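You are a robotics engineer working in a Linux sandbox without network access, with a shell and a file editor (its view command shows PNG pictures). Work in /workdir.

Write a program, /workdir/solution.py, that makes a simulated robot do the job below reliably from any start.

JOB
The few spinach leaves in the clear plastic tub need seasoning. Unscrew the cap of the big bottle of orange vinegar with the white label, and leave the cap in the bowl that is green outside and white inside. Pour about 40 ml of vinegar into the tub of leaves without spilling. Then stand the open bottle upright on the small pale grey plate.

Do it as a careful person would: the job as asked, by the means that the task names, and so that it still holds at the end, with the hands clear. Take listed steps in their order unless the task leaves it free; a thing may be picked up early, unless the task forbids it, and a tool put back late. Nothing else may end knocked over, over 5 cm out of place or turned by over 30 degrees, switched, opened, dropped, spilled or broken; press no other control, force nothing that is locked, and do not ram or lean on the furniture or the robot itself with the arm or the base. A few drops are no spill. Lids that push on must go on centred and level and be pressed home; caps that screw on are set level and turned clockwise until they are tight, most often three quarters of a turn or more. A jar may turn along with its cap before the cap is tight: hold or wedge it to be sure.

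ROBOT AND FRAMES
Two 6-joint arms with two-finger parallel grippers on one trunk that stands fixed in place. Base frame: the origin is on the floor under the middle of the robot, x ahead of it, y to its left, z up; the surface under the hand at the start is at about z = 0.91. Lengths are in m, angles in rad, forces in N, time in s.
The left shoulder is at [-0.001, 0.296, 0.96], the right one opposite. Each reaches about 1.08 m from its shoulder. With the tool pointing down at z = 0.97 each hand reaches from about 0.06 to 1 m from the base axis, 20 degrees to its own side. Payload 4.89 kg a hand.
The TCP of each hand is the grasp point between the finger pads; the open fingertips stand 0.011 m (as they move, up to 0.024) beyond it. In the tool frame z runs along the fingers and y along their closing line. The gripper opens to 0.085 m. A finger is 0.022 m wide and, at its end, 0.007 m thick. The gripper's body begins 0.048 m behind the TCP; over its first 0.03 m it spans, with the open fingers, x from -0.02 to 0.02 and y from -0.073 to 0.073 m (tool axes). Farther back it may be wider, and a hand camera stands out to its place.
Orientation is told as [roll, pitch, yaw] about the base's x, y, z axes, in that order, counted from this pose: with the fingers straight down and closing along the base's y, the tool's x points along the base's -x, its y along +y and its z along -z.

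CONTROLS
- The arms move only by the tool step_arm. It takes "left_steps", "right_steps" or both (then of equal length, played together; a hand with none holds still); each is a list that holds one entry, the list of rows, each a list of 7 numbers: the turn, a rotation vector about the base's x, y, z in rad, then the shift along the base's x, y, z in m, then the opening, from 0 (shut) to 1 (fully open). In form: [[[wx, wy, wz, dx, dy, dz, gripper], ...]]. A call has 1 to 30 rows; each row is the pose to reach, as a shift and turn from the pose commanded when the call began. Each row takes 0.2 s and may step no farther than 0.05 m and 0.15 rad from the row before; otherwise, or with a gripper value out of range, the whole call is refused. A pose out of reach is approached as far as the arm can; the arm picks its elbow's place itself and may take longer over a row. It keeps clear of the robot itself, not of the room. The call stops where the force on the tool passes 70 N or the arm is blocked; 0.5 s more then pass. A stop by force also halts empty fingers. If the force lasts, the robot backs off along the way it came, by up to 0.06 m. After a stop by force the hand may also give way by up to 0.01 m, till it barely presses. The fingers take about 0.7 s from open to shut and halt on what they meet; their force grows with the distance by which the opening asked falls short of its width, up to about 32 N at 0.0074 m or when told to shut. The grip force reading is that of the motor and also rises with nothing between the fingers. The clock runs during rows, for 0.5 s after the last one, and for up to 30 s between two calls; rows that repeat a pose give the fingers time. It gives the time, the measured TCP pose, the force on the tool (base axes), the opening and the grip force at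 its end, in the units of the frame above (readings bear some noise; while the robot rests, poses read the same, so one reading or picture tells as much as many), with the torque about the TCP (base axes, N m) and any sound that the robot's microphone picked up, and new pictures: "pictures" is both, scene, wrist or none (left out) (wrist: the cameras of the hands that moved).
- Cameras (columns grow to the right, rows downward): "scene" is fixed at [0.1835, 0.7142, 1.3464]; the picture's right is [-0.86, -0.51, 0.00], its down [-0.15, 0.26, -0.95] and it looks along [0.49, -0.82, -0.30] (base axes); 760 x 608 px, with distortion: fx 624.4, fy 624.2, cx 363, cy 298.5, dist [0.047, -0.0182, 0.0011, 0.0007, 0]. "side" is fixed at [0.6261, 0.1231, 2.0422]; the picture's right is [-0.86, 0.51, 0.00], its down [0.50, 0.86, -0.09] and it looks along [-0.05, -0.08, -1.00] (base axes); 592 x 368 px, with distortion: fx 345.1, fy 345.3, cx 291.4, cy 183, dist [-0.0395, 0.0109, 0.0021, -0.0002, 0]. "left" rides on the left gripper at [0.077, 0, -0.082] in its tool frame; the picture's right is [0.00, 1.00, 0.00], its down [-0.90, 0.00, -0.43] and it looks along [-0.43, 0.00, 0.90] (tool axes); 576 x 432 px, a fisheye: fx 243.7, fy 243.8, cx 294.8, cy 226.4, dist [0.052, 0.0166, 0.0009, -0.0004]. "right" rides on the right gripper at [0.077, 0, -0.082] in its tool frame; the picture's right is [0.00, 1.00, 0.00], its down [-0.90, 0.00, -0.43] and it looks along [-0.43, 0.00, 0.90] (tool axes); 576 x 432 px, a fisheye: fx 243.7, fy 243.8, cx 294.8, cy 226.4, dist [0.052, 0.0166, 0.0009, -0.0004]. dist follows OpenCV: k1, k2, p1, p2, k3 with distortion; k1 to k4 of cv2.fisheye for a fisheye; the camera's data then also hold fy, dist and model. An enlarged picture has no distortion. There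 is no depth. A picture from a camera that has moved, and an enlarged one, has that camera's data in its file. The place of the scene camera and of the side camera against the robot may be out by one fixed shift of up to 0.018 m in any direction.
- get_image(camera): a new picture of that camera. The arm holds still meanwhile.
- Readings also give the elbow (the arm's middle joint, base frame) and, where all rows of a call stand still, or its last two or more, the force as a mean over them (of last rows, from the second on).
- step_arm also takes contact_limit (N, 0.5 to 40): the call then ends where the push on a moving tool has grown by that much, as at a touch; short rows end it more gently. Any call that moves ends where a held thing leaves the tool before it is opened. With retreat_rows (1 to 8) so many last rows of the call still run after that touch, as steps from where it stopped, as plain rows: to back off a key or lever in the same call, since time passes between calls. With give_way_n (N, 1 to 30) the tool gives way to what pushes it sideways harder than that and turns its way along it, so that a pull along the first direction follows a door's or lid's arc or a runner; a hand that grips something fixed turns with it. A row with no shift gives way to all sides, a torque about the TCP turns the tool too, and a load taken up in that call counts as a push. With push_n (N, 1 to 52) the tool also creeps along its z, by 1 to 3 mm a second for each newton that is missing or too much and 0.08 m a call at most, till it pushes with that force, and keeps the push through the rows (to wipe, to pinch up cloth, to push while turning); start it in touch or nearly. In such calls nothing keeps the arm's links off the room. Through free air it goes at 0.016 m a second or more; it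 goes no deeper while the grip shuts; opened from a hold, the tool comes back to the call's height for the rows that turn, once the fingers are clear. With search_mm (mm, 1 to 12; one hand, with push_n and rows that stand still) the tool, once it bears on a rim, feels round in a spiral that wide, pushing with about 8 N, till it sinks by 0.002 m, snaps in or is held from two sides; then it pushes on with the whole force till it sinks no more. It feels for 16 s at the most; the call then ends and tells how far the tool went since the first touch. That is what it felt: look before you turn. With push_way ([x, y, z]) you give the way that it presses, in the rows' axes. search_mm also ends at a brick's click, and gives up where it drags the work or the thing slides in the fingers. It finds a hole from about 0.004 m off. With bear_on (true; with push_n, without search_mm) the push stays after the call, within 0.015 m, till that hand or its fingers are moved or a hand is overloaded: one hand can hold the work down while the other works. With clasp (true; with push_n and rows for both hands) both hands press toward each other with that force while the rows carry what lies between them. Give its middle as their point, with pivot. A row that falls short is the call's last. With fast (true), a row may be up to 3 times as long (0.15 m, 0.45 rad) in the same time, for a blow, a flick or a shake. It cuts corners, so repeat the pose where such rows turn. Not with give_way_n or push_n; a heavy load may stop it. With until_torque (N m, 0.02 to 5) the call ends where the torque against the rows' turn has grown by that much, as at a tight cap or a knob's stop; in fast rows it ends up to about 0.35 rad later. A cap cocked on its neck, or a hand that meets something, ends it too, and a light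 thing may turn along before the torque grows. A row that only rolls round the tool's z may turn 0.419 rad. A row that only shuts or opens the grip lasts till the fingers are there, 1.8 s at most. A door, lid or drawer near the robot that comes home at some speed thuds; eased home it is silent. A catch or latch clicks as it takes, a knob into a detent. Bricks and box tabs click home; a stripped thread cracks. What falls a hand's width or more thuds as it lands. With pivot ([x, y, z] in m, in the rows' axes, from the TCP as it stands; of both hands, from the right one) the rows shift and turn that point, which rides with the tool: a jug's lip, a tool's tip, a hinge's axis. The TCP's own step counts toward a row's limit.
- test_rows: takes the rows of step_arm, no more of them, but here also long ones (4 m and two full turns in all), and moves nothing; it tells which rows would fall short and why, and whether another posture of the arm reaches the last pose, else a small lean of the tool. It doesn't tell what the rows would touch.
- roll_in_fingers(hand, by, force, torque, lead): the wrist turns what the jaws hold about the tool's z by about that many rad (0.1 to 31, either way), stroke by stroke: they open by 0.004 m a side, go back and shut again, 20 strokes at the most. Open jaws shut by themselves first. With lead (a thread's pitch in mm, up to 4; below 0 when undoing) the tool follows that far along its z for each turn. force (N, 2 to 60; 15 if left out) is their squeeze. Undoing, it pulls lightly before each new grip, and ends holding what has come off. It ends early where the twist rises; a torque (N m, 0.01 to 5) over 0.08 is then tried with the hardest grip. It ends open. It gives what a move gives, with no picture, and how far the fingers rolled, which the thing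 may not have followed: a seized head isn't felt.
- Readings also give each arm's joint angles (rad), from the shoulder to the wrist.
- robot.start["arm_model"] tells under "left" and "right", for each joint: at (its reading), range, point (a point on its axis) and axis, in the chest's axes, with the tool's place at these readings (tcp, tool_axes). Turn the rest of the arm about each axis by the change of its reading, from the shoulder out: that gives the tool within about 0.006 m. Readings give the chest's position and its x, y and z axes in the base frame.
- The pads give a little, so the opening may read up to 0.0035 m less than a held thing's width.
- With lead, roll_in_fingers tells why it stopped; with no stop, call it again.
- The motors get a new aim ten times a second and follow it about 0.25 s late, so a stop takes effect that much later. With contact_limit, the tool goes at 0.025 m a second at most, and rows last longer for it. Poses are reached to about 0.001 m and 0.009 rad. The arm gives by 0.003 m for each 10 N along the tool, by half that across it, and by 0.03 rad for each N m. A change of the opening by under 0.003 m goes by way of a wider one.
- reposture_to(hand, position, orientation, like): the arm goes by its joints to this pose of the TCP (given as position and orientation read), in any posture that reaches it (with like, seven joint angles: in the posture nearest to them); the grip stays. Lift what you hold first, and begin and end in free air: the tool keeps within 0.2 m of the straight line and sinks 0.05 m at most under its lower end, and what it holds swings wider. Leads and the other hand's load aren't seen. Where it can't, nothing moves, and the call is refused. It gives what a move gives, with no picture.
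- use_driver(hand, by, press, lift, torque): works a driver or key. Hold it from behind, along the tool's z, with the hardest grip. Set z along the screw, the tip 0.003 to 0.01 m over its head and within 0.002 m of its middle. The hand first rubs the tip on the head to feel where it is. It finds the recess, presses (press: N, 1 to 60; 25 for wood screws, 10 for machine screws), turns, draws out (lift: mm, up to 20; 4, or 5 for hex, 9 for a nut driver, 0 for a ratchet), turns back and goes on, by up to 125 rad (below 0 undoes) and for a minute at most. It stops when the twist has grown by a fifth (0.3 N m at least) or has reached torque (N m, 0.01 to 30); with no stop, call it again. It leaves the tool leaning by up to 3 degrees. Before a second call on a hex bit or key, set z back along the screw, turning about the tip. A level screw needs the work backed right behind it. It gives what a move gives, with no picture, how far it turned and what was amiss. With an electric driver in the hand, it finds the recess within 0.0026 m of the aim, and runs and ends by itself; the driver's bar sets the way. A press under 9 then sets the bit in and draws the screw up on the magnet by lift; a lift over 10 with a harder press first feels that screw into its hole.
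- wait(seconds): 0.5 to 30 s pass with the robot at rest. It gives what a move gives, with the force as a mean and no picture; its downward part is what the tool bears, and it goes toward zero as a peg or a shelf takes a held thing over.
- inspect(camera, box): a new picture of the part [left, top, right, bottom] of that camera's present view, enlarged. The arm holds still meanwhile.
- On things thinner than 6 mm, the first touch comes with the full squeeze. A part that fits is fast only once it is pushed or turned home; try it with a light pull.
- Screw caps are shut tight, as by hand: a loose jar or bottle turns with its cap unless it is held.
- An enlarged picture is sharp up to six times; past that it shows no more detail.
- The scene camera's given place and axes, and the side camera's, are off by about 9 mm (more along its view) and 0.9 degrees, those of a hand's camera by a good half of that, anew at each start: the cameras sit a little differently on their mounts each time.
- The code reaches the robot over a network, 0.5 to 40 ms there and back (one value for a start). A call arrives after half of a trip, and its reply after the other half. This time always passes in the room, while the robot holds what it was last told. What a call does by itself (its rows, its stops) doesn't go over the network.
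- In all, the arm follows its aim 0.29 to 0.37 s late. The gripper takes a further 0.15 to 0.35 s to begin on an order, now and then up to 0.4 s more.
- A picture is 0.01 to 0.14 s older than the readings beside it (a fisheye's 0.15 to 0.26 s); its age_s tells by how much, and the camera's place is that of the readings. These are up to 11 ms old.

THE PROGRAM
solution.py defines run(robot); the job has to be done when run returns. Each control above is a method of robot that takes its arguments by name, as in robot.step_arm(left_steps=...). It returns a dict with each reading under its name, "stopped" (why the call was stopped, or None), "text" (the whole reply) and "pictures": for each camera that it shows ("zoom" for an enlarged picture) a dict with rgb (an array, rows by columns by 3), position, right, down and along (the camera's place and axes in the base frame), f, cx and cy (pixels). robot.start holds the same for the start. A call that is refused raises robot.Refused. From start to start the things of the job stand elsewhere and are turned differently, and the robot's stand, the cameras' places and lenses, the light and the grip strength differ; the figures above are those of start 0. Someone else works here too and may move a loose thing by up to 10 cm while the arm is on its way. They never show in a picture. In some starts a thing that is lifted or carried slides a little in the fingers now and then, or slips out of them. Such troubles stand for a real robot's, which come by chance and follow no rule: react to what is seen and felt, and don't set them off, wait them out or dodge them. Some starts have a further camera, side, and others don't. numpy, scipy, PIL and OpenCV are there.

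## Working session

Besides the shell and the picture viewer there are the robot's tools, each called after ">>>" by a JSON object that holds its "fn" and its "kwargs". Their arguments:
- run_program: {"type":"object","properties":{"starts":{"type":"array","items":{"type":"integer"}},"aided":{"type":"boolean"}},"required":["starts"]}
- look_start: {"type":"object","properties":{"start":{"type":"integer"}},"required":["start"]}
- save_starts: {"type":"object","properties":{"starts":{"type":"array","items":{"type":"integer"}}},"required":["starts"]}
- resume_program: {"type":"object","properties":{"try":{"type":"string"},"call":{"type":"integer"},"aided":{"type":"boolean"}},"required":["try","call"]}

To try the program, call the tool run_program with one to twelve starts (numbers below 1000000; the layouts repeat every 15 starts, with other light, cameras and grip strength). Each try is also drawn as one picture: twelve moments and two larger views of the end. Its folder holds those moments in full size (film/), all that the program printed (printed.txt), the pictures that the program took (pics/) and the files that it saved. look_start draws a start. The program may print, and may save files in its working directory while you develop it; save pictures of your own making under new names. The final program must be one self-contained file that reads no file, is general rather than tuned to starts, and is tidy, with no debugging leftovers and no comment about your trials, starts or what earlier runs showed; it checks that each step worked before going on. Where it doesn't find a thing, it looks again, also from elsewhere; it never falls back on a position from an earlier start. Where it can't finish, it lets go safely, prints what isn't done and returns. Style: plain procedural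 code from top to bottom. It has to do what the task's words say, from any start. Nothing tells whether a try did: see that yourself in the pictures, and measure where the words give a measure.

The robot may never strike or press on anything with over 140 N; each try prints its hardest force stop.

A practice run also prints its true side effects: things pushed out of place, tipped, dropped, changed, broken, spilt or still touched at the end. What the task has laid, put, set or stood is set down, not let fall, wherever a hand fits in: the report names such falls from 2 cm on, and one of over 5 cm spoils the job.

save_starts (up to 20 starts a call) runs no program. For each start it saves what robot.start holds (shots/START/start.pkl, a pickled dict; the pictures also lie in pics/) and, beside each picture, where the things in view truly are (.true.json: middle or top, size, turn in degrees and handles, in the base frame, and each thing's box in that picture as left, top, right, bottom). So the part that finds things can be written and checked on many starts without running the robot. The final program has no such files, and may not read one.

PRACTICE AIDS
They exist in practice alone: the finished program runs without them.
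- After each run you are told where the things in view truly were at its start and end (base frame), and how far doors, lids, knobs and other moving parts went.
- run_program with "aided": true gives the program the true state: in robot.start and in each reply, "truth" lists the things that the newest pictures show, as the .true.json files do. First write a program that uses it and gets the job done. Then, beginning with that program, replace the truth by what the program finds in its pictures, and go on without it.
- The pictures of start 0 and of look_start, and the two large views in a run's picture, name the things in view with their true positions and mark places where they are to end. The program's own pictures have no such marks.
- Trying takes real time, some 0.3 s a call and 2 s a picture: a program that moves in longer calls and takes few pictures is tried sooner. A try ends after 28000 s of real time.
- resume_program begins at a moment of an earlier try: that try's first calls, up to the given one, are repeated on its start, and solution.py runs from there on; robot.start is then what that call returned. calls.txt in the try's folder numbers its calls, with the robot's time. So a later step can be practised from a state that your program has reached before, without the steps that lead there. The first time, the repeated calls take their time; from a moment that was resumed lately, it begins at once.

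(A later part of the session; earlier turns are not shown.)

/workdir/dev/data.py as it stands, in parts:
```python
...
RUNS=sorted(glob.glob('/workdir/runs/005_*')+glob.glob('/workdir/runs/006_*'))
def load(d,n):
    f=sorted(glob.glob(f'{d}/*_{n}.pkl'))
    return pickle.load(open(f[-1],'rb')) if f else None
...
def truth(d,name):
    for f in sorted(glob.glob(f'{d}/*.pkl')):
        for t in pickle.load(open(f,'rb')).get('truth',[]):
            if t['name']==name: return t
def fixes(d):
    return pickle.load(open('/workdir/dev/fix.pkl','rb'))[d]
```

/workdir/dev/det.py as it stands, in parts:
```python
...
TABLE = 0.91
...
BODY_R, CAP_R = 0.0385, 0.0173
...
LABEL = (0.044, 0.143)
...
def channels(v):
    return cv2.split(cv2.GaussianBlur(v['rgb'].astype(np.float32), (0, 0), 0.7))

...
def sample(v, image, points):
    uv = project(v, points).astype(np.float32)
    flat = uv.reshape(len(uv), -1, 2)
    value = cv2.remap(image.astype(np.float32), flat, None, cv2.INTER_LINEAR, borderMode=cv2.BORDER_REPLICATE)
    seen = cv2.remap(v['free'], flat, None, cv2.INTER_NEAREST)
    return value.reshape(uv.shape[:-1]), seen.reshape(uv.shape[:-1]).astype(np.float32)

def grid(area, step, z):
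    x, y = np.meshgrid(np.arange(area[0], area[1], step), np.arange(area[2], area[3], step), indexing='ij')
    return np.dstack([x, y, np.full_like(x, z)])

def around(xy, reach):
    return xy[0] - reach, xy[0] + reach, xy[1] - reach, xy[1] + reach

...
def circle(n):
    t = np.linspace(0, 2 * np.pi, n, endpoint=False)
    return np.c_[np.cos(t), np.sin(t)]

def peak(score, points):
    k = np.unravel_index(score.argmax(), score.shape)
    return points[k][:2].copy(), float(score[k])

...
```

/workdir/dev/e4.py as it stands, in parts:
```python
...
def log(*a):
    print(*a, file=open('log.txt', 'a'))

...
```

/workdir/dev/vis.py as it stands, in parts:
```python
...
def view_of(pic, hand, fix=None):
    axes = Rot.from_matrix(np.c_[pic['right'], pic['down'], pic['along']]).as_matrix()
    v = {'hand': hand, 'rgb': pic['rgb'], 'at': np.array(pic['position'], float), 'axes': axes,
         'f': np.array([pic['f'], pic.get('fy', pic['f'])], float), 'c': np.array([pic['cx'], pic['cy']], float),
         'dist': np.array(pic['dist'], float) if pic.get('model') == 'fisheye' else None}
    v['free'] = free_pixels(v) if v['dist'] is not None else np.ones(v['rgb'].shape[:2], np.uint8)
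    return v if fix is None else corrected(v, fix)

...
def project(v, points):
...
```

```bash
cd /workdir; cat dev/vis.py; cat dev/det.py; cat dev/data.py; cat dev/cat.py; cat dev/sheet.py; cat dev/vol.py
```

```text
import cv2
import numpy as np
from scipy.optimize import least_squares
from scipy.spatial.transform import Rotation as Rot

# ---------------------------------------------------------------- cameras
def view_of(pic, hand, fix=None):
    axes = Rot.from_matrix(np.c_[pic['right'], pic['down'], pic['along']]).as_matrix()
    v = {'hand': hand, 'rgb': pic['rgb'], 'at': np.array(pic['position'], float), 'axes': axes,
         'f': np.array([pic['f'], pic.get('fy', pic['f'])], float), 'c': np.array([pic['cx'], pic['cy']], float),
         'dist': np.array(pic['dist'], float) if pic.get('model') == 'fisheye' else None}
    v['free'] = free_pixels(v) if v['dist'] is not None else np.ones(v['rgb'].shape[:2], np.uint8)
    return v if fix is None else corrected(v, fix)

def corrected(v, fix):
    return {**v, 'at': v['at'] + v['axes'] @ fix[:3], 'axes': v['axes'] @ Rot.from_rotvec(fix[3:]).as_matrix()}

def project(v, points):
    q = (np.asarray(points) - v['at']) @ v['axes']
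    if v['dist'] is None:
        return v['c'] + v['f'] * q[..., :2] / np.maximum(q[..., 2:], 1e-6)
    rho = np.hypot(q[..., 0], q[..., 1]) + 1e-12
    t = np.arctan2(rho, q[..., 2])
    k1, k2, k3, k4 = v['dist']
    s = np.minimum(t, 1.6) ** 2
    return v['c'] + v['f'] * q[..., :2] * (t * (1 + s * (k1 + s * (k2 + s * (k3 + s * k4)))) / rho)[..., None]

def rays(v, pixels):
    m = (np.asarray(pixels, float) - v['c']) / v['f']
    r = np.hypot(m[:, 0], m[:, 1]) + 1e-12
    k1, k2, k3, k4 = v['dist']
    t = r.copy()
    for _ in range(12):
        s = t * t
        t = r / (1 + s * (k1 + s * (k2 + s * (k3 + s * k4))))
    return np.c_[m * (np.sin(t) / r)[:, None], np.cos(t)]

FINGERS = np.array([(0, 432), (25, 395), (80, 333), (130, 320), (185, 253), (222, 253), (227, 310), (207, 365), (218, 383),
                    (368, 383), (380, 365), (363, 310), (368, 256), (405, 256), (460, 320), (510, 333), (562, 395), (576, 432)])

def free_pixels(v):
    mask = np.zeros(v['rgb'].shape[:2], np.uint8)
    cv2.circle(mask, (int(v['c'][0]), int(v['c'][1])), int(1.17 * v['f'][0]), 1, -1)
    cv2.fillPoly(mask, [FINGERS], 0)
    return mask

def calibrate(views):
    sift = cv2.SIFT_create(nfeatures=2500, contrastThreshold=0.02, enable_precise_upscale=True)
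    marks = []
    for v in views:
        grey = cv2.cvtColor(v['rgb'], cv2.COLOR_RGB2GRAY)
        keys, desc = sift.detectAndCompute(grey, free_pixels(v))
        desc = np.sqrt(desc / (desc.sum(1, keepdims=True) + 1e-6))
        marks.append((rays(v, [k.pt for k in keys]), desc))
    pairs = []
    for i in range(len(views)):
        for j in range(i):
            a, b = marks[i][0] @ views[i]['axes'].T, marks[j][0] @ views[j]['axes'].T
            base = views[j]['at'] - views[i]['at']
            if np.linalg.norm(base) < 0.05:
                continue
            na, nb = np.cross(base, a), np.cross(base, b)
            off = np.abs(na @ b.T) / np.sqrt((na ** 2).sum(1)[:, None] + (nb ** 2).sum(1))
            gap = np.sqrt(np.maximum(0, 2 - 2 * marks[i][1] @ marks[j][1].T))
            gap[(off > 0.05) | (na @ nb.T < 0)] = 2
            best = gap.argmin(1)
            two = np.partition(gap, 1, axis=1)
            k = np.flatnonzero((two[:, 0] < 0.75 * two[:, 1]) & (two[:, 0] < 0.45) & (gap.argmin(0)[best] == np.arange(len(best))))
            pairs.append((i, j, marks[i][0][k], marks[j][0][best[k]]))

    def misses(x):
        fixed = [corrected(v, x[:6] if v['hand'] == 'left' else x[6:]) for v in views]
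        out = []
        for i, j, a, b in pairs:
            a, b = a @ fixed[i]['axes'].T, b @ fixed[j]['axes'].T
            base = fixed[j]['at'] - fixed[i]['at']
            na, nb = np.cross(base, a), np.cross(base, b)
            out.append((na * b).sum(1) / np.sqrt((na ** 2).sum(1) + (nb ** 2).sum(1)))
        return np.concatenate(out)

    x = np.zeros(12)
    for scale in (0.01, 0.004, 0.0015):
        x = least_squares(lambda x: np.r_[misses(x), 0.1 * x], x, loss='cauchy', f_scale=scale).x
    m = np.abs(misses(x))
    return {'left': x[:6], 'right': x[6:]}, (len(m), int((m < 0.003).sum()), np.median(m))
from vis import *
TABLE = 0.91
AREA = (0.25, 1.15, -0.65, 0.75)
BODY_R, CAP_R = 0.0385, 0.0173
BOWL_R, BOWL_H = 0.074, 0.068
PLATE_R, PLATE_H = 0.099, 0.019
TUB = np.array([0.29, 0.17, 0.085])
LABEL = (0.044, 0.143)

def ramp(x, low, high):
    return np.clip((x - low) / (high - low), 0, 1)

def channels(v):
    return cv2.split(cv2.GaussianBlur(v['rgb'].astype(np.float32), (0, 0), 0.7))

def orange(v):
    r, g, b = channels(v)
    return ramp((r - b) / (r + 6), 0.45, 0.8) * ramp(g / (r + 1), 0.15, 0.3) * ramp(g / (r + 1), 0.9, 0.75)

def green(v):
    r, g, b = channels(v)
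    return ramp((g - np.maximum(r, b)) / (g + 12), 0.06, 0.16)

def sample(v, image, points):
    uv = project(v, points).astype(np.float32)
    flat = uv.reshape(len(uv), -1, 2)
    value = cv2.remap(image.astype(np.float32), flat, None, cv2.INTER_LINEAR, borderMode=cv2.BORDER_REPLICATE)
    seen = cv2.remap(v['free'], flat, None, cv2.INTER_NEAREST)
    return value.reshape(uv.shape[:-1]), seen.reshape(uv.shape[:-1]).astype(np.float32)

def grid(area, step, z):
    x, y = np.meshgrid(np.arange(area[0], area[1], step), np.arange(area[2], area[3], step), indexing='ij')
    return np.dstack([x, y, np.full_like(x, z)])

def around(xy, reach):
    return xy[0] - reach, xy[0] + reach, xy[1] - reach, xy[1] + reach

def slopes(v, image, points, blur, floor):
    flat, seen = sample(v, image, points)
    gx, gy = np.gradient(cv2.GaussianBlur(flat, (0, 0), blur))
    seen = cv2.erode(seen, np.ones((3, 3)))
    k = seen / np.sqrt(gx * gx + gy * gy + floor ** 2)
    return gx * k, gy * k, seen

def stencil(offsets, weights, step):
    half = int(np.abs(offsets).max() / step) + 2
    out = np.zeros((2 * half + 1, 2 * half + 1), np.float32)
    at = np.round(offsets / step).astype(int) + half
    np.add.at(out, (at[:, 0], at[:, 1]), weights / len(offsets))
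    return out

def spread(image, kernel):
    return cv2.filter2D(image.astype(np.float32), -1, kernel, borderType=cv2.BORDER_CONSTANT)

def circle(n):
    t = np.linspace(0, 2 * np.pi, n, endpoint=False)
    return np.c_[np.cos(t), np.sin(t)]

def peak(score, points):
    k = np.unravel_index(score.argmax(), score.shape)
    return points[k][:2].copy(), float(score[k])

def pale(v):
    r, g, b = channels(v)
    return ramp(np.minimum(r, b) / (np.maximum(r, b) + 12), 0.5, 0.68)

def find_disc(views, radius, height, area=AREA):
    step = 0.002
    points = grid(np.add(area, np.array([-1, 1, -1, 1]) * radius), step, TABLE + height)
    sums = 0
    for v in views:
        gx, gy, seen = slopes(v, np.log(channels(v)[2] + 12), points, 1.0, 0.04)
        plain = sample(v, pale(v), points)[0] * (seen - gx * gx - gy * gy)
        sums = sums + np.array([gx, gy, gx * gx - gy * gy, 2 * gx * gy, seen, plain])
    n = circle(360)
    weights = (-0.3 * n[:, 0], -0.3 * n[:, 1], 0.7 * (n[:, 0] ** 2 - n[:, 1] ** 2), 1.4 * n[:, 0] * n[:, 1])
    least = 0.6 * len(views) ** 0.5
    edge = sum(spread(a, stencil(radius * n, w, step)) for a, w in zip(sums, weights))
    edge /= np.maximum(spread(sums[4], stencil(radius * n, 1.0, step)), least)
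    band = stencil(np.vstack([k * radius * n for k in (0.7, 0.78, 0.86)]), 1.0, step)
    inside = spread(sums[5], band) / np.maximum(spread(sums[4], band), least)
    return peak(edge * ramp(inside, 0.15, 0.5), points)

def tub_outline():
    half, corner = TUB[:2] / 2, 0.028
    n = circle(88)[np.arange(88) % 22 > 0]
    points, normals = [np.sign(n) * (half - corner) + corner * n], [n]
    for axis in (0, 1):
        along = np.arange(corner - half[1 - axis], half[1 - axis] - corner, 0.002 if axis else 0.001)
        for side in (-1, 1):
            normal = np.eye(2)[axis] * side
            points.append(normal * half + along[:, None] * np.eye(2)[1 - axis])
            normals.append(np.tile(normal, (len(along), 1)))
    return np.vstack(points), np.vstack(normals)

def find_tub(views, area=AREA):
    step = 0.002
    area = np.add(area, np.array([-1, 1, -1, 1]) * TUB[0] / 2)
    points = grid(area, step, TABLE + TUB[2])
    c2 = s2 = seen = leaf = count = 0
    for v in views:
        flat, ok = sample(v, np.log(v['rgb'][:, :, 1] + 12.0), points)
        flat = cv2.GaussianBlur(flat, (0, 0), 1.2)
        xx, yy, xy = (cv2.Sobel(flat, -1, dy, dx, scale=-0.25) for dx, dy in ((2, 0), (0, 2), (1, 1)))
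        ok = cv2.erode(ok, np.ones((5, 5)))
        k = ok * (xx + yy > 0) / np.sqrt(xx * xx + yy * yy + 2 * xy * xy + 0.015 ** 2)
        c2, s2, seen = c2 + (xx - yy) * k, s2 + 2 * xy * k, seen + ok
        g, ok = sample(v, green(v), grid(area, step, TABLE + 0.008))
        leaf, count = leaf + g * ok, count + ok
    c2, s2 = [cv2.GaussianBlur(a / np.maximum(seen, len(views) ** 0.5), (0, 0), 0.8) for a in (c2, s2)]
    leaf = ramp(leaf / np.maximum(count, 1), 0.3, 0.6)
    outline, normals = tub_outline()
    floor = grid((-0.12, 0.12, -0.065, 0.065), step / 2, 0).reshape(-1, 3)[:, :2]
    best = (None, -1, 0)
    for yaw in np.radians(np.arange(-90, 90, 1.5)):
        turn = np.array([[np.cos(yaw), np.sin(yaw)], [-np.sin(yaw), np.cos(yaw)]])
        p, n = outline @ turn, normals @ turn
        rim = spread(c2, stencil(p, n[:, 0] ** 2 - n[:, 1] ** 2, step)) + spread(s2, stencil(p, 2 * n[:, 0] * n[:, 1], step))
        share = spread(leaf, stencil(floor @ turn, 1.0, step))
        xy, score = peak(rim * ramp(share, 0.005, 0.04) * ramp(share, 0.5, 0.3), points)
        if score > best[1]:
            best = (xy, score, yaw)
    return best

def spot_bottle(views, area=AREA):
    feet = grid(area, 0.006, TABLE)
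    total = weight = 0
    for v in views:
        o = orange(v)
        to = v['at'] * [1, 1, 0] - feet * [1, 1, 0]
        to /= np.linalg.norm(to, axis=2, keepdims=True) + 1e-9
        side = np.cross(to, [0, 0, 1.0])
        parts = []
        for image, heights, spots in ((o, (0.022,), 1), (1 - o, (0.065, 0.12), 1), (o, (0.155, 0.175), 1), (1 - o, (0.022, 0.165), 0)):
            ring = [(0.036 * np.cos(a), 0.036 * np.sin(a)) for a in (-0.8, 0, 0.8)] if spots else [(0, -0.047), (0, 0.047)]
            got = [sample(v, image, feet + a * to + s * side + [0, 0, h]) for h in heights for a, s in ring]
            parts.append((sum(val * ok for val, ok in got) / len(got), sum(ok for _, ok in got) / len(got)))
        total, weight = total + np.array([p[0] for p in parts]), weight + np.array([p[1] for p in parts])
    return peak(np.prod(total / np.maximum(weight, len(views) ** 0.5), axis=0), feet)
import pickle, glob, os, numpy as np
from vis import *
RUNS=sorted(glob.glob('/workdir/runs/005_*')+glob.glob('/workdir/runs/006_*'))
def load(d,n):
    f=sorted(glob.glob(f'{d}/*_{n}.pkl'))
    return pickle.load(open(f[-1],'rb')) if f else None
def survey(d,names=('start','s1','s2','s3','s4','tub1')):
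    return [view_of(load(d,n)['pictures'][h],h) for n in names for h in ('left','right')]
def truth(d,name):
    for f in sorted(glob.glob(f'{d}/*.pkl')):
        for t in pickle.load(open(f,'rb')).get('truth',[]):
            if t['name']==name: return t
def fixes(d):
    return pickle.load(open('/workdir/dev/fix.pkl','rb'))[d]
import sys, cv2, numpy as np
# usage: cat.py cols height files...
cols=int(sys.argv[1]); H=int(sys.argv[2]); ims=[]
for f in sys.argv[3:]:
    im=cv2.imread(f); im=cv2.resize(im,None,fx=H/im.shape[0],fy=H/im.shape[0],interpolation=cv2.INTER_AREA if H<im.shape[0] else cv2.INTER_CUBIC)[:H]
    if im.shape[0]<H: im=np.vstack([im,im[-1:]])
    cv2.putText(im,'/'.join(f.split('/')[-3::2]),(3,14),0,0.45,(0,255,255),1); ims.append(im)
rows=[np.hstack(ims[k:k+cols]) for k in range(0,len(ims),cols)]
W=max(r.shape[1] for r in rows)
cv2.imwrite('/workdir/dev/v.png',np.vstack([np.pad(r,((0,0),(0,W-r.shape[1]),(0,0))) for r in rows]))
import sys, pickle, glob, cv2, numpy as np
# sheet.py cols H run:name:cam ...
cols=int(sys.argv[1]); H=int(sys.argv[2]); ims=[]; run=None
for a in sys.argv[3:]:
    if a.startswith('runs/'): run=a; continue
    name,cam=a.split(':')
    f=sorted(glob.glob(f'{run}/*_{name}.pkl'))[-1]
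    im=pickle.load(open(f,'rb'))['pictures'][{'l':'left','r':'right','z':'zoom','s':'scene'}[cam]]['rgb'][:,:,::-1].copy()
    im=cv2.resize(im,(round(im.shape[1]*H/im.shape[0]),H),interpolation=cv2.INTER_AREA)
    cv2.putText(im,run[5:]+' '+a,(3,14),0,0.45,(0,255,255),1); ims.append(im)
rows=[np.hstack(ims[k:k+cols]) for k in range(0,len(ims),cols)]
W=max(r.shape[1] for r in rows)
cv2.imwrite('/workdir/dev/v.png',np.vstack([np.pad(r,((0,0),(0,W-r.shape[1]),(0,0))) for r in rows]))
import numpy as np
Z=np.array([0.004,0.168,0.176,0.1925,0.224,0.246]); RR=np.array([.0365,.0365,.035,.0288,.0125,.0125])
z=np.linspace(Z[0],Z[-1],1000); r=np.interp(z,Z,RR); dz=z[1]-z[0]
def up(h): return (np.pi*r[z<=h]**2).sum()*dz*1e6
def held(th):
    d=RR[-1]-(Z[-1]-z)/np.tan(th)   # liquid where y>d
    u=np.clip(d/r,-1,1)
    return (r*r*(np.arccos(u)-u*np.sqrt(1-u*u))).sum()*dz*1e6
if __name__=='__main__':
    V=up(.1925); print(V, up(.246))
    for t in range(60,88,1): print(t, round(V-held(np.radians(t)),1), end='; ')
    print()
    for h in np.arange(.1925,.172,-.002): print(round(h,4), round(V-up(h),1),end='; ')
```

```bash
cd /workdir; ls runs; ls runs/005_start6; python dev/sheet.py 4 330 runs/005_start6 top:l pre:r near:r at:r shut:r abovecap:l cap:l caplift:l overbowl:l overbowl2:l capin:l watch:l
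```

```text
002_start0
003_start0
004_start0
005_start1
005_start14
005_start6
006_start10
006_start11
006_start12
006_start13
006_start15
006_start2
006_start3
006_start4
006_start5
006_start7
006_start8
006_start9
001_start.pkl
002_s1.pkl
003_s2.pkl
004_s3.pkl
005_s4.pkl
006_tub1.pkl
007_top.pkl
008_pre.pkl
009_near.pkl
010_at.pkl
011_shut.pkl
012_lv0.pkl
013_cap.pkl
014_caplift.pkl
015_overbowl.pkl
016_overbowl2.pkl
017_capin.pkl
018_watch.pkl
019_lifted.pkl
020_over.pkl
021_lv1.pkl
022_tilt.pkl
023_plate1.pkl
024_plate2.pkl
025_end.pkl
calls.txt
film
film.png
pics
printed.txt
solution.pyTraceback (most recent call last):
  File "/workdir/dev/sheet.py", line 7, in <module>
    f=sorted(glob.glob(f'{run}/*_{name}.pkl'))[-1]
      ~~~~~~~~~~~~~~~~~~~~~~~~~~~~~~~~~~~~~~~~^^^^
IndexError: list index out of range
```

View /workdir/dev/v.png

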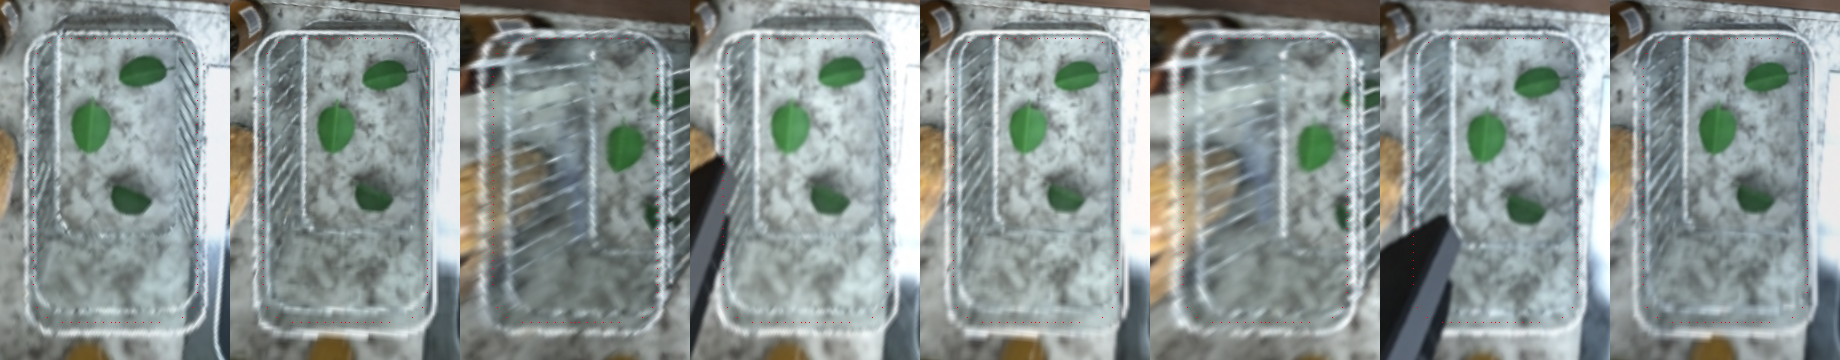

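```bash
cd /workdir; python dev/sheet.py 4 330 runs/005_start6 top:l pre:r near:r at:r shut:r cap:l caplift:l overbowl:l overbowl2:l capin:l watch:l lifted:r
```

```text
(no output)
```

View /workdir/dev/v.png

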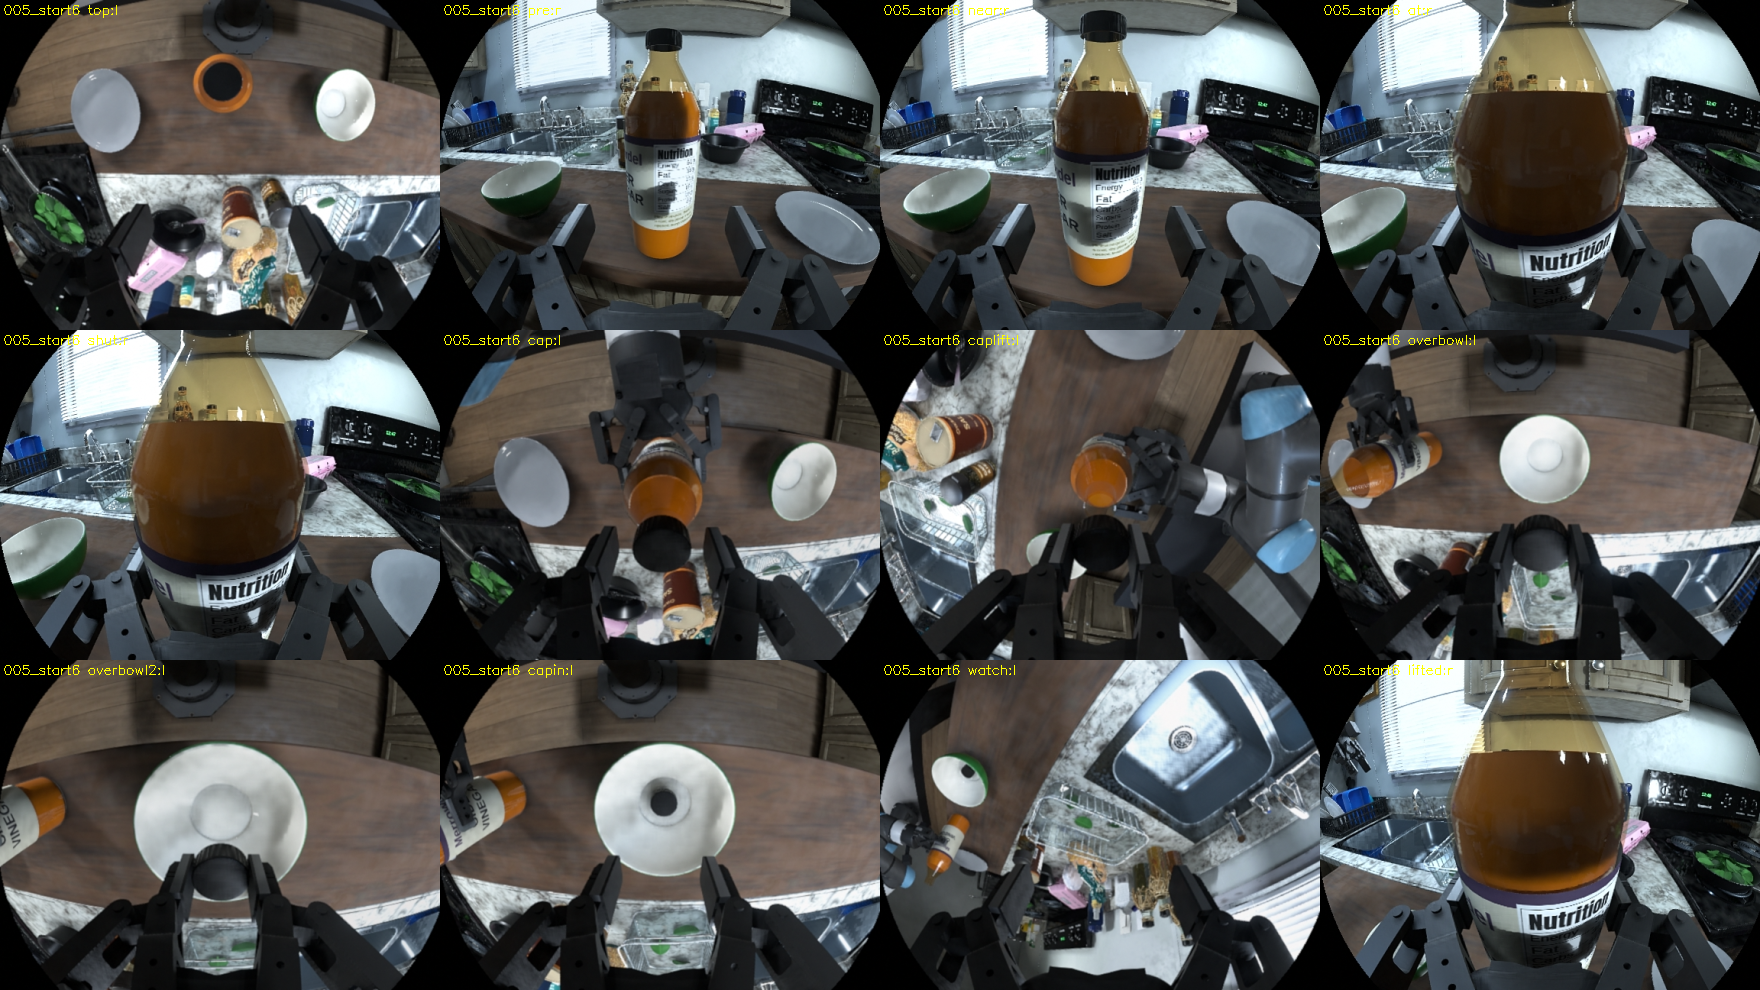

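```bash
cd /workdir/dev; cat > t5.py <<'EOF'
from det import *
from data import *
import sys
ims=[]
for d in RUNS[:3]:
    fx=fixes(d); B=np.array(truth(d,'cider vinegar bottle')['centre'][:2])
    for n,h in (('pre','right'),('near','right')):
        v=view_of(load(d,n)['pictures'][h],h,fx[h])
        S=3
        im=cv2.resize(v['rgb'][:,:,::-1],None,fx=S,fy=S,interpolation=cv2.INTER_CUBIC)
        im=(255*(im/255.)**0.7).astype(np.uint8)
        to=v['at'][:2]-B; dist=np.linalg.norm(to); a0=np.arctan2(to[1],to[0])
        for hh,r in ((0.0,.036),(0.004,.0385),(0.044,.0385),(0.143,.0385),(.168,.0385),(.176,.037),(.1925,.0308),(.224,.0145),(.234,.0173),(.249,.0173)):
            lim=np.arccos(r/dist)
            a=a0+np.linspace(-lim,lim,15)
            P=np.c_[B+r*np.c_[np.cos(a),np.sin(a)],np.full(15,TABLE+hh)]
            for u in project(v,P): cv2.circle(im,tuple(((u+0.5)*S-0.5).round().astype(int)),1,(0,255,0),-1)
        ims.append(im[0:1200,int(295*S)-230:int(295*S)+230])
cv2.imwrite('v.png',cv2.resize(np.hstack(ims),None,fx=0.72,fy=0.72,interpolation=cv2.INTER_AREA))
EOF
python t5.py
```

```text
(no output)
```

View /workdir/dev/v.png

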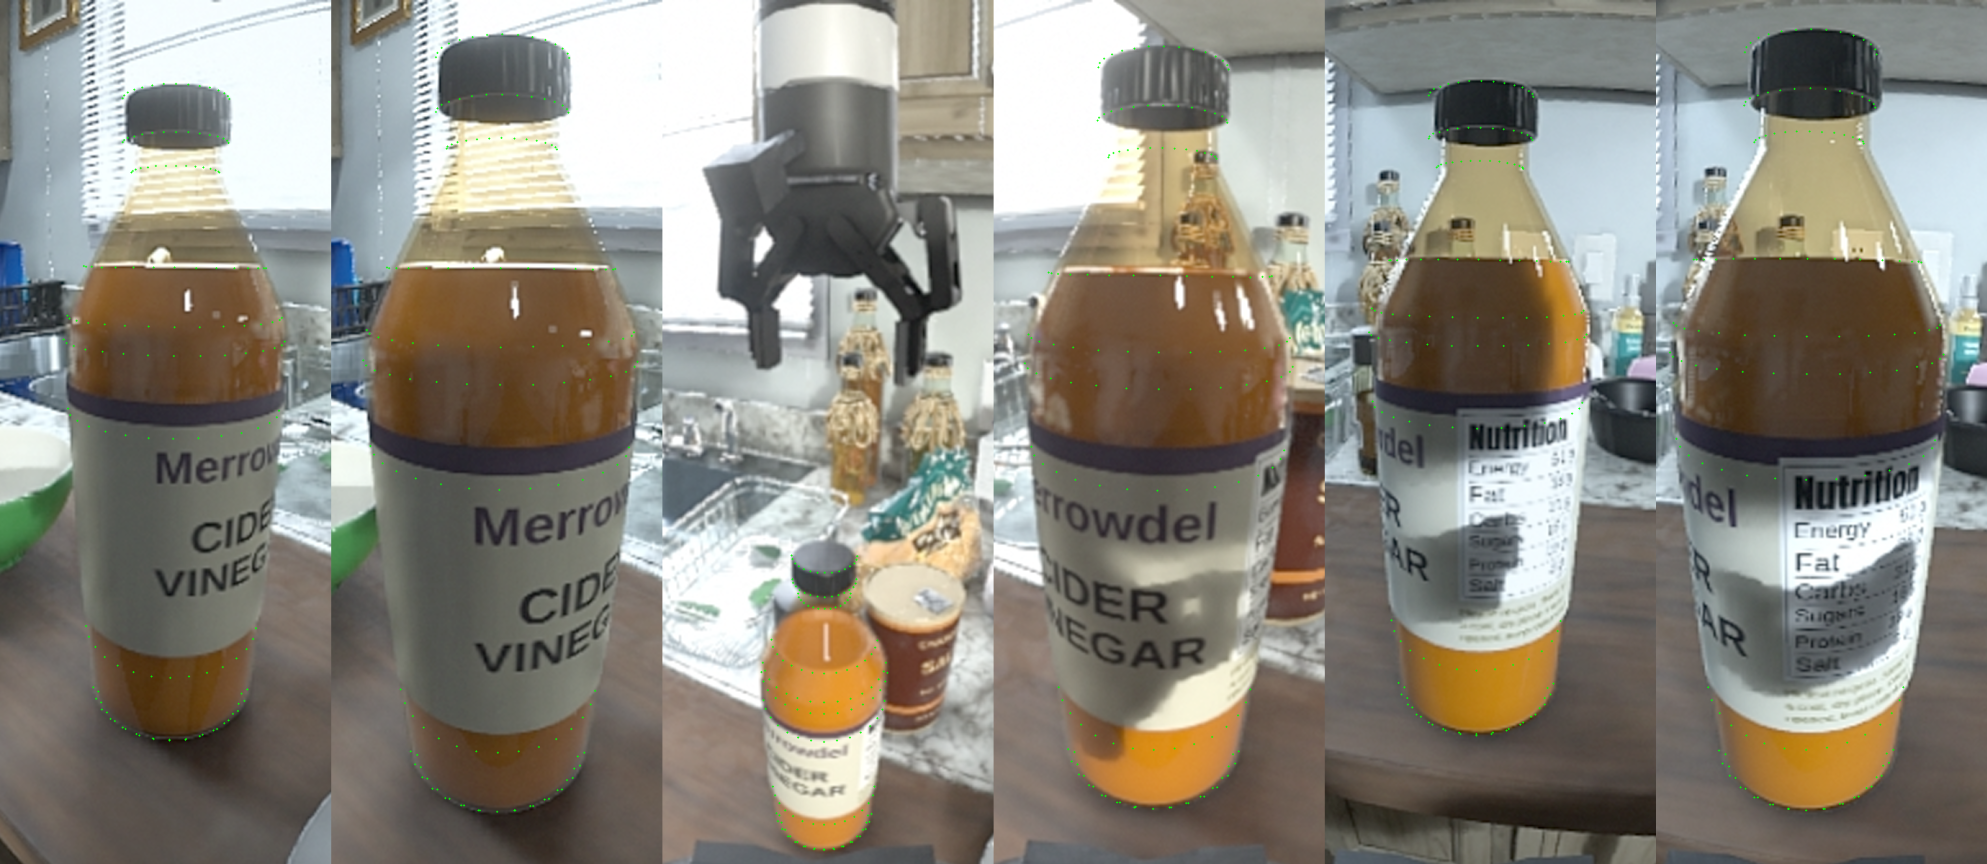

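```bash
cd /workdir/dev; cat > fit.py <<'EOF'
from det import *
UP = np.array([0, 0, 1.0])

def edge_tensor(v):
    logs = np.log(np.dstack(channels(v)) + 10)
    gy, gx = np.gradient(logs, axis=(0, 1))
    return (gx * gx).sum(2), (gx * gy).sum(2), (gy * gy).sum(2)

def bottle_lines(eye, foot, axis, rings, walls):
    to = eye - foot - (eye - foot) @ axis * axis
    far = np.linalg.norm(to)
    to /= far
    side = np.cross(axis, to)
    points, tangents = [], []
    for h, r in rings:
        a = np.linspace(-0.85, 0.85, 24)[:, None] * np.arccos(min(r / far, 1))
        points.append(foot + h * axis + r * (np.cos(a) * to + np.sin(a) * side))
        tangents.append(np.cos(a) * side - np.sin(a) * to)
    for low, high, r in walls:
        h = np.arange(low, high, 0.002)[:, None]
        for a in np.array([-1, 1]) * np.arccos(min(r / far, 1)):
            points.append(foot + h * axis + r * (np.cos(a) * to + np.sin(a) * side))
            tangents.append(0 * h + axis)
    return np.vstack(points), np.vstack(tangents)

def edge_score(v, tensor, points, tangents):
    way = project(v, points + 1e-4 * tangents) - project(v, points)
    nx, ny = np.moveaxis(way[..., ::-1] * [1, -1] / (np.linalg.norm(way, axis=-1, keepdims=True) + 1e-12), -1, 0)
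    (xx, seen), (xy, _), (yy, _) = (sample(v, t, points) for t in tensor)
    across = np.sqrt(np.maximum(xx * nx * nx + 2 * xy * nx * ny + yy * ny * ny, 0))
    along = np.sqrt(np.maximum(xx + yy - across ** 2, 0))
    return (seen * (across - along) / (across + along + 0.15)).sum(-1), seen.sum(-1)

RINGS = ((0.002, 0.037), (LABEL[0], BODY_R), (LABEL[0], BODY_R), (0.134, BODY_R), (LABEL[1], BODY_R), (0.249, CAP_R))
WALLS = ((0.008, 0.165, BODY_R), (0.235, 0.249, CAP_R), (0.236, 0.249, CAP_R))

def fit_bottle(views, xy, reach):
    tensors = [edge_tensor(v) for v in views]
    for step in (0.0015, 0.0004):
        feet = grid(around(xy, reach), step, TABLE).reshape(-1, 3)
        foot = np.r_[xy, TABLE]
        total = seen = 0
        for v, tensor in zip(views, tensors):
            points, tangents = bottle_lines(v['at'], foot, UP, RINGS, WALLS)
            a, b = edge_score(v, tensor, points + (feet - foot)[:, None], tangents)
            total, seen = total + a, seen + b
        xy, score = peak(total / np.maximum(seen, 0.5 * len(points)), feet)
        reach = 0.003
    return xy, score
EOF
cat > t6.py <<'EOF'
from fit import *
from data import *
import time
rng=np.random.default_rng(0)
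for d in RUNS:
    fx=fixes(d); B=np.array(truth(d,'cider vinegar bottle')['centre'][:2])
    out=d[-8:]
    for combo in ((('pre','right'),),(('near','right'),),(('near','right'),('near','left')),(('top','left'),),(('at','right'),)):
        try: vs=[view_of(load(d,n)['pictures'][h],h,fx[h]) for n,h in combo]
        except KeyError:
            vs=[view_of(load(d,'near')['pictures']['right'],'right',fx['right']),view_of(load(d,'top')['pictures']['left'],'left',fx['left'])]
        t=time.time()
        xy,s=fit_bottle(vs,B+rng.uniform(-.015,.015,2),0.025)
        u=B-vs[0]['at'][:2]; u/=np.linalg.norm(u); e=xy-B
        out+=' | %5.1f %5.1f %.2f'%(1e3*e@u,1e3*np.cross(u,e),s)
    print(out,round(time.time()-t,2))
EOF
python t6.py 2>&1 | grep -v Deprec
```

```text
  out+=' | %5.1f %5.1f %.2f'%(1e3*e@u,1e3*np.cross(u,e),s)
5_start1 |   1.4  -0.6 0.24 |  -1.0  -0.6 0.27 |   7.2  -1.0 0.13 | -12.8 -26.4 -0.00 |   8.3  -0.8 0.17 0.15
_start14 |   1.4   1.0 0.46 |  -0.3  -0.4 0.28 |  -1.4  -0.3 0.16 |  10.7  -0.5 0.29 |   2.6  -2.6 0.16 0.14
5_start6 |   1.2  -2.2 0.34 |   0.2  -1.7 0.33 |  -2.0  -1.8 0.16 | -39.7 -27.6 -0.00 |  18.1  -2.6 0.20 0.14
_start10 |   1.0   0.2 0.25 |  -1.3   0.2 0.28 |   0.3  -0.3 0.33 |   3.1   0.8 0.42 |   9.6   0.8 0.17 0.15
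_start11 |   0.7  -0.6 0.28 |   0.8  -0.5 0.26 |  -0.2  -1.2 0.32 |   2.4  -0.1 0.42 |  10.0  -5.8 0.16 0.14
_start12 |   8.1  -1.8 0.31 |   5.9  -2.3 0.29 |   0.6  -1.6 0.34 |   2.9   0.6 0.41 |  12.6   2.0 0.16 0.18
_start13 |   8.2   0.2 0.31 |   7.1  -0.8 0.30 |  -0.5  -1.6 0.34 |   3.1   0.1 0.43 |  -1.9  -1.3 0.19 0.18
_start15 |  -0.8  -0.2 0.31 |   5.4   0.2 0.30 |   0.1  -0.9 0.36 |   2.8  -0.5 0.46 |   8.6  -1.0 0.23 0.17
6_start2 |   0.6   0.1 0.30 |  -1.0  -0.0 0.31 |   1.5  -0.7 0.36 |   1.5   1.3 0.43 |  -1.5  -0.1 0.12 0.16
6_start3 |   1.6  -1.9 0.27 |   5.2  -2.0 0.26 |   1.3  -2.1 0.33 |   2.2   1.5 0.39 |   8.4  -0.9 0.13 0.15
6_start4 |  -0.4  -0.9 0.34 |  -0.6  -0.8 0.30 |   1.4  -1.4 0.38 |   2.8   0.7 0.47 |   7.6  -0.2 0.13 0.17
6_start5 |   3.4  -0.5 0.28 |   0.6   0.0 0.27 |  -0.1  -0.4 0.34 |   2.2  -0.3 0.44 |  10.4   1.0 0.17 0.16
6_start7 |   0.3  -1.7 0.26 |  -1.1  -1.6 0.23 |   0.1  -2.1 0.32 |   3.5   0.7 0.43 |   9.9  -6.3 0.16 0.14
6_start8 |   2.3  -1.1 0.26 |   1.9  -1.0 0.26 |   0.6  -0.9 0.31 |   3.5   0.8 0.40 |   9.3  -0.4 0.16 0.15
6_start9 |   1.0  -1.6 0.30 |  -0.4  -1.3 0.29 |  -0.9  -1.3 0.31 |   4.5  -1.1 0.41 |  10.6  -5.6 0.20 0.15
```

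```bash
cd /workdir/dev; cat > t7.py <<'EOF'
from fit import *
from data import *
# profiles across each line at the true position: mean log colour vs offset
import collections
acc=collections.defaultdict(list)
for d in RUNS[3:]+[RUNS[0],RUNS[2]]:
    fx=fixes(d); B=np.array(truth(d,'cider vinegar bottle')['centre'][:2]); foot=np.r_[B,TABLE]
    for n,h in (('near','right'),('top','left'),('at','right')):
        if n=='top' and '005' in d: continue
        v=view_of(load(d,n)['pictures'][h],h,fx[h])
        logs=np.log(np.dstack(channels(v))+10)
        hs=np.arange(-0.01,0.26,0.0005)
        prof=lambda h: np.interp(h,[.168,.176,.1925,.224,.233,.234],[.0385,.037,.0308,.0145,.0145,.0173])
        P=np.array([bottle_lines(v['at'],foot,UP,[(x,prof(x))],[])[0] for x in hs])
        val=np.dstack([sample(v,logs[...,c],P)[0] for c in range(3)]).mean(1)
        acc[n+'_h'].append(val)
        rs=np.arange(0.03,0.046,0.00025)
        for nm,lo,hi in (('low',.01,.04),('label',.05,.13),('up',.147,.165)):
            P=np.array([bottle_lines(v['at'],foot,UP,[],[(lo,hi,r)])[0] for r in rs])
            val=np.dstack([sample(v,logs[...,c],P)[0] for c in range(3)]); m=val.shape[1]//2
            acc[n+nm].append([val[:,:m].mean(1),val[:,m:].mean(1)])
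for n in ('near','top','at'):
    a=np.array(acc[n+'_h']); g=np.gradient(a,axis=1)
    for nm,lo,hi,w in (('foot',-.008,.012,(1,0,-1)),('lab0',.036,.052,(-1,0,1)),('band',.126,.14,(-1,-1,-1)),('lab1',.138,.15,(1,0,-1)),('captop',.242,.258,(1,1,1))):
        k=(hs>lo)&(hs<hi); e=hs[k][(g@np.array(w))[:,k].argmax(1)]
        print(n,nm,np.round(np.median(e),4),np.round(e.std(),4),np.round(np.median((g@np.array(w))[:,k].max(1)),3))
    for nm in ('low','label','up'):
        a=np.array(acc[n+nm]); g=np.gradient(a,axis=2)
        e=rs[(np.linalg.norm(g,axis=3) if nm=='label' else g@np.array([-1,0,1.])).argmax(2)]
        print(n,nm,np.median(e,0).round(4),e.std(0).round(4))
EOF
python t7.py 2>&1 | grep -v Deprec; python - <<'EOF'
import sys; sys.path.insert(0,'/workdir/dev')
from data import *
print(truth(RUNS[0],'cider vinegar bottle')); print(truth(RUNS[0],'lid'))
for d in RUNS: print(np.round(np.subtract(truth(d,'lid')['centre'],truth(d,'cider vinegar bottle')['centre'])[:2]*1e3,1),end=' ')
EOF
```

```text
near foot 0.0058 0.0018 0.046
near lab0 0.0515 0.0001 0.081
near band 0.132 0.0041 0.203
near lab1 0.1383 0.003 0.002
near captop 0.2485 0.0003 0.552
near low [0.0363 0.0381] [0.0005 0.0007]
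near label [0.0389 0.0404] [0.0016 0.0013]
near up [0.0338 0.0366] [0.0013 0.0018]
top foot 0.0075 0.0016 0.018
top lab0 0.051 0.0007 0.036
top band 0.1293 0.0046 0.043
top lab1 0.1495 0.0 0.03
top captop 0.2493 0.0008 0.17
top low [0.0405 0.0394] [0.0012 0.0015]
top label [0.0404 0.0403] [0.0009 0.0007]
top up [0.0371 0.0346] [0.002 0.001]
at foot 0.0058 0.0059 0.0
at lab0 0.0433 0.0048 0.0
at band 0.1345 0.0043 0.197
at lab1 0.1495 0.0045 0.013
at captop 0.252 0.0052 -0.001
at low [0.0401 0.0355] [0.0048 0.0047]
at label [0.0383 0.0403] [0.0024 0.0016]
at up [0.034  0.0384] [0.0024 0.0042]
{'name': 'cider vinegar bottle', 'centre': [0.545, 0.2, 1.033], 'size': [0.078, 0.076, 0.246], 'yaw': 91.0, 'tilt': 0, 'foot_top_z': [0.91, 1.156]}
{'name': 'lid', 'centre': [0.545, 0.2, 1.152], 'size': [0.035, 0.034, 0.015], 'yaw': 91.0, 'tilt': 0, 'foot_top_z': [1.144, 1.159]}
[0. 0.] [0. 0.] [0. 0.] [0. 0.] [0. 0.] [0. 0.] [0. 0.] [0. 0.] [0. 0.] [0. 0.] [0. 0.] [0. 0.] [0. 0.] [0. 0.] [0. 0.] 
```

```bash
cd /workdir/dev; sed -i "s/('lab0',.036,.052/('lab0',.036,.062/; s/('band',.126,.14,/('band',.136,.15,/; s/('lab1',.138,.15,/('lab1',.144,.16,/" t7.py; python t7.py 2>&1 | grep -v Deprec | grep -E "foot|lab0|band|lab1|captop"
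```

```text
near foot 0.0058 0.0018 0.046
near lab0 0.0535 0.0013 0.128
near band 0.1478 0.001 0.478
near lab1 0.1535 0.0005 0.173
near captop 0.2485 0.0003 0.552
top foot 0.0075 0.0016 0.018
top lab0 0.051 0.0014 0.038
top band 0.1478 0.0008 0.162
top lab1 0.153 0.0007 0.053
top captop 0.2493 0.0008 0.17
at foot 0.0058 0.0059 0.0
at lab0 0.0503 0.0075 0.0
at band 0.1468 0.0011 0.516
at lab1 0.153 0.0009 0.172
at captop 0.252 0.0052 -0.001
```

```bash
cd /workdir/dev; cat > fit.py <<'EOF'
from det import *
UP = np.array([0, 0, 1.0])
LABEL_R = 0.0395
# height, radius and the change of log colour upward across each ring
RINGS = ((0.0055, 0.037, (0.7, 0, -0.7)), (0.053, LABEL_R, (-0.5, 0, 1)), (0.1475, LABEL_R, (-0.3, -0.5, -0.2)), (0.1533, LABEL_R, (0.7, 0, -0.7)))
# heights, radius and the change of log colour outward across each stretch of the outline; None: any change
WALLS = ((0.009, 0.05, 0.0372, (-0.7, 0, 0.7)), (0.056, 0.15, LABEL_R, None), (0.235, 0.249, CAP_R, (0.3, 0.3, 0.3)))

def log_colours(v):
    return np.log(np.dstack(channels(v)) + 10)

def bottle_edges(eye, foot, axis, rings=RINGS, walls=WALLS):
    to = eye - foot - (eye - foot) @ axis * axis
    far = np.linalg.norm(to)
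    to /= far
    side = np.cross(axis, to)
    edges = []
    for h, r, change in rings:
        a = np.linspace(-0.85, 0.85, 30)[:, None] * np.arccos(min(r / far, 1))
        edges.append((foot + h * axis + r * (np.cos(a) * to + np.sin(a) * side), axis, change))
    for low, high, r, change in walls:
        h = np.linspace(low, high, 20)[:, None]
        for a in np.array([-1, 1]) * np.arccos(min(r / far, 1)):
            out = np.cos(a) * to + np.sin(a) * side
            edges.append((foot + h * axis + r * out, out, change))
    return edges

def edge_support(v, colours, edges, shifts):
    total = seen = 0
    for points, normal, change in edges:
        points = points + shifts[:, None]
        sight = points - v['at']
        step = normal * 1.2 / v['f'][0] * (sight ** 2).sum(2, keepdims=True) / np.linalg.norm(np.cross(sight, normal), axis=2, keepdims=True)
        (a, ok), (b, _) = sample(v, colours, points + step), sample(v, colours, points - step)
        jump = np.abs(a - b).mean(2) if change is None else (a - b) @ change
        total, seen = total + (ok * jump / (np.abs(jump) + 0.4)).sum(1), seen + ok.sum(1)
    return total, seen

def fit_bottle(views, xy, reach):
    colours = [log_colours(v) for v in views]
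    for step in (0.0015, 0.0004):
        feet = grid(around(xy, reach), step, TABLE).reshape(-1, 3)
        foot = np.r_[xy, TABLE]
        total, seen = sum(np.array(edge_support(v, c, bottle_edges(v['at'], foot, UP), feet - foot)) for v, c in zip(views, colours))
        xy, score = peak(total / np.maximum(seen, 120), feet)
        reach = 0.003
    return xy, score
EOF
sed -i 's/return value.reshape(uv.shape\[:-1\]), /return value.reshape(uv.shape[:-1] + image.shape[2:]), /' det.py
python t6.py 2>&1 | grep -v -E "Deprec|out\+="
```

```text
5_start1 |   1.4  -0.6 0.42 |   0.7  -0.5 0.39 |   0.5  -0.5 0.30 |   6.5  11.0 0.03 |  -0.4  -1.3 0.15 0.07
_start14 |  -0.5   0.7 0.43 |   1.3  -0.4 0.42 |   0.1  -0.1 0.30 |   9.2  -0.5 0.22 |   0.0  -0.6 0.18 0.07
5_start6 |   0.2  -1.6 0.48 |   0.3  -1.4 0.40 |   1.3  -1.1 0.25 |   3.6 -12.6 0.12 |   0.1  -0.8 0.15 0.07
_start10 |   2.9   0.4 0.42 |   2.5  -0.0 0.40 |   1.8   0.1 0.41 |   0.3   0.9 0.44 |   1.1  -0.0 0.26 0.07
_start11 |   1.3  -0.5 0.41 |   0.7  -0.5 0.35 |   0.2  -0.6 0.37 |   0.2   0.4 0.39 |   0.2  -0.8 0.23 0.07
_start12 |   0.7  -0.7 0.46 |   0.7  -1.0 0.38 |   0.7  -0.8 0.37 |   1.0  -0.0 0.37 |   0.8  -1.5 0.15 0.07
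_start13 |   0.6  -1.0 0.50 |   1.4  -1.3 0.44 |   0.7  -1.5 0.45 |   0.3   0.2 0.46 |  18.0  -2.6 0.15 0.07
_start15 |  -0.0  -0.4 0.50 |  -0.4  -0.6 0.43 |  -0.2  -0.4 0.44 |  -0.1   0.2 0.45 |  -1.4  -0.5 0.22 0.07
6_start2 |   2.4  -0.1 0.44 |   1.9  -0.8 0.38 |   2.2  -0.4 0.38 |  -0.2   2.3 0.39 |   1.6  -1.8 0.14 0.08
6_start3 |   2.6  -1.5 0.42 |   1.6  -1.2 0.36 |   1.8  -1.0 0.37 |   0.2   1.4 0.38 |   0.7  -0.1 0.11 0.07
6_start4 |   2.2  -0.6 0.49 |   1.7  -0.8 0.41 |   1.5  -0.7 0.43 |  -0.1   1.3 0.45 |   0.2  -1.4 0.13 0.07
6_start5 |   3.4  -0.5 0.38 |   2.6  -0.4 0.35 |   0.6  -0.1 0.36 |  -0.2  -0.3 0.42 |   2.6  -0.4 0.28 0.07
6_start7 |   0.8  -1.5 0.39 |   0.4  -1.9 0.34 |   0.6  -1.9 0.37 |   1.5   1.0 0.41 |   0.3  -1.8 0.17 0.07
6_start8 |   1.9  -0.3 0.40 |   1.2  -0.5 0.36 |   0.8  -0.7 0.38 |   0.2   0.4 0.41 |   0.0  -1.1 0.14 0.07
6_start9 |   0.3  -1.2 0.42 |   0.2  -1.1 0.36 |  -0.1  -1.4 0.37 |   2.3  -0.7 0.41 |  -0.5  -1.8 0.16 0.07
```

```bash
cd /workdir; ls runs/004_start0 | head -30; python - <<'EOF'
import pickle,glob,cv2,numpy as np
fs=['runs/004_start0/002_rz.pkl','runs/004_start0/016_rz.pkl']+sorted(glob.glob('runs/005_*/*lv?.pkl'))
ims=[]
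for f in fs:
    p=pickle.load(open(f,'rb'))['pictures']['zoom']
    print(f,p['rgb'].shape,p['f'],p['cx'],p['cy'],p['position'],p['along'])
    im=p['rgb'][:,:,::-1]; ims.append(cv2.resize(im,(440,round(440*im.shape[0]/im.shape[1])),interpolation=cv2.INTER_AREA))
H=max(i.shape[0] for i in ims); ims=[np.pad(i,((0,H-i.shape[0]),(0,0),(0,0))) for i in ims]
cv2.imwrite('dev/v.png',np.vstack([np.hstack(ims[:4]),np.hstack(ims[4:8])]))
EOF
```

```text
001_rz.pkl
002_rz.pkl
003_go.pkl
004_lz.pkl
005_lz.pkl
006_lz.pkl
007_lz.pkl
008_lz.pkl
009_lz.pkl
010_lz.pkl
011_lz.pkl
012_lz.pkl
013_lz.pkl
014_lz.pkl
015_r.pkl
016_rz.pkl
017_lz.pkl
calls.txt
film
film.png
pics
printed.txt
solution.py
runs/004_start0/002_rz.pkl (576, 576, 3) 414.1 287.3 377.5 [0.675  0.2212 1.2413] [ 0.3848  0.8138 -0.4356]
runs/004_start0/016_rz.pkl (576, 576, 3) 414.1 287.3 377.5 [0.6763 0.2209 1.2404] [ 0.3826  0.8182 -0.4291]
runs/005_start1/012_lv0.pkl (576, 576, 3) 460.7 287.2 304.6 [0.483  0.1465 1.1085] [ 0.6753  0.5997 -0.4293]
runs/005_start1/021_lv1.pkl (576, 576, 3) 460.7 287.2 304.6 [0.6718 0.2679 1.2475] [ 0.3795  0.8217 -0.4252]
runs/005_start14/012_lv0.pkl (576, 576, 3) 460.7 287.2 304.6 [ 0.5647 -0.0171  1.1067] [ 0.8087  0.401  -0.4303]
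runs/005_start14/021_lv1.pkl (576, 576, 3) 460.7 287.2 304.6 [0.6694 0.2208 1.2478] [ 0.3794  0.8203 -0.4279]
runs/005_start6/012_lv0.pkl (576, 576, 3) 460.7 287.2 304.6 [ 0.3665 -0.0964  1.1075] [ 0.8941  0.1206 -0.4314]
runs/005_start6/021_lv1.pkl (576, 576, 3) 460.7 287.2 304.6 [0.6191 0.1691 1.2462] [ 0.384   0.8198 -0.4248]
```

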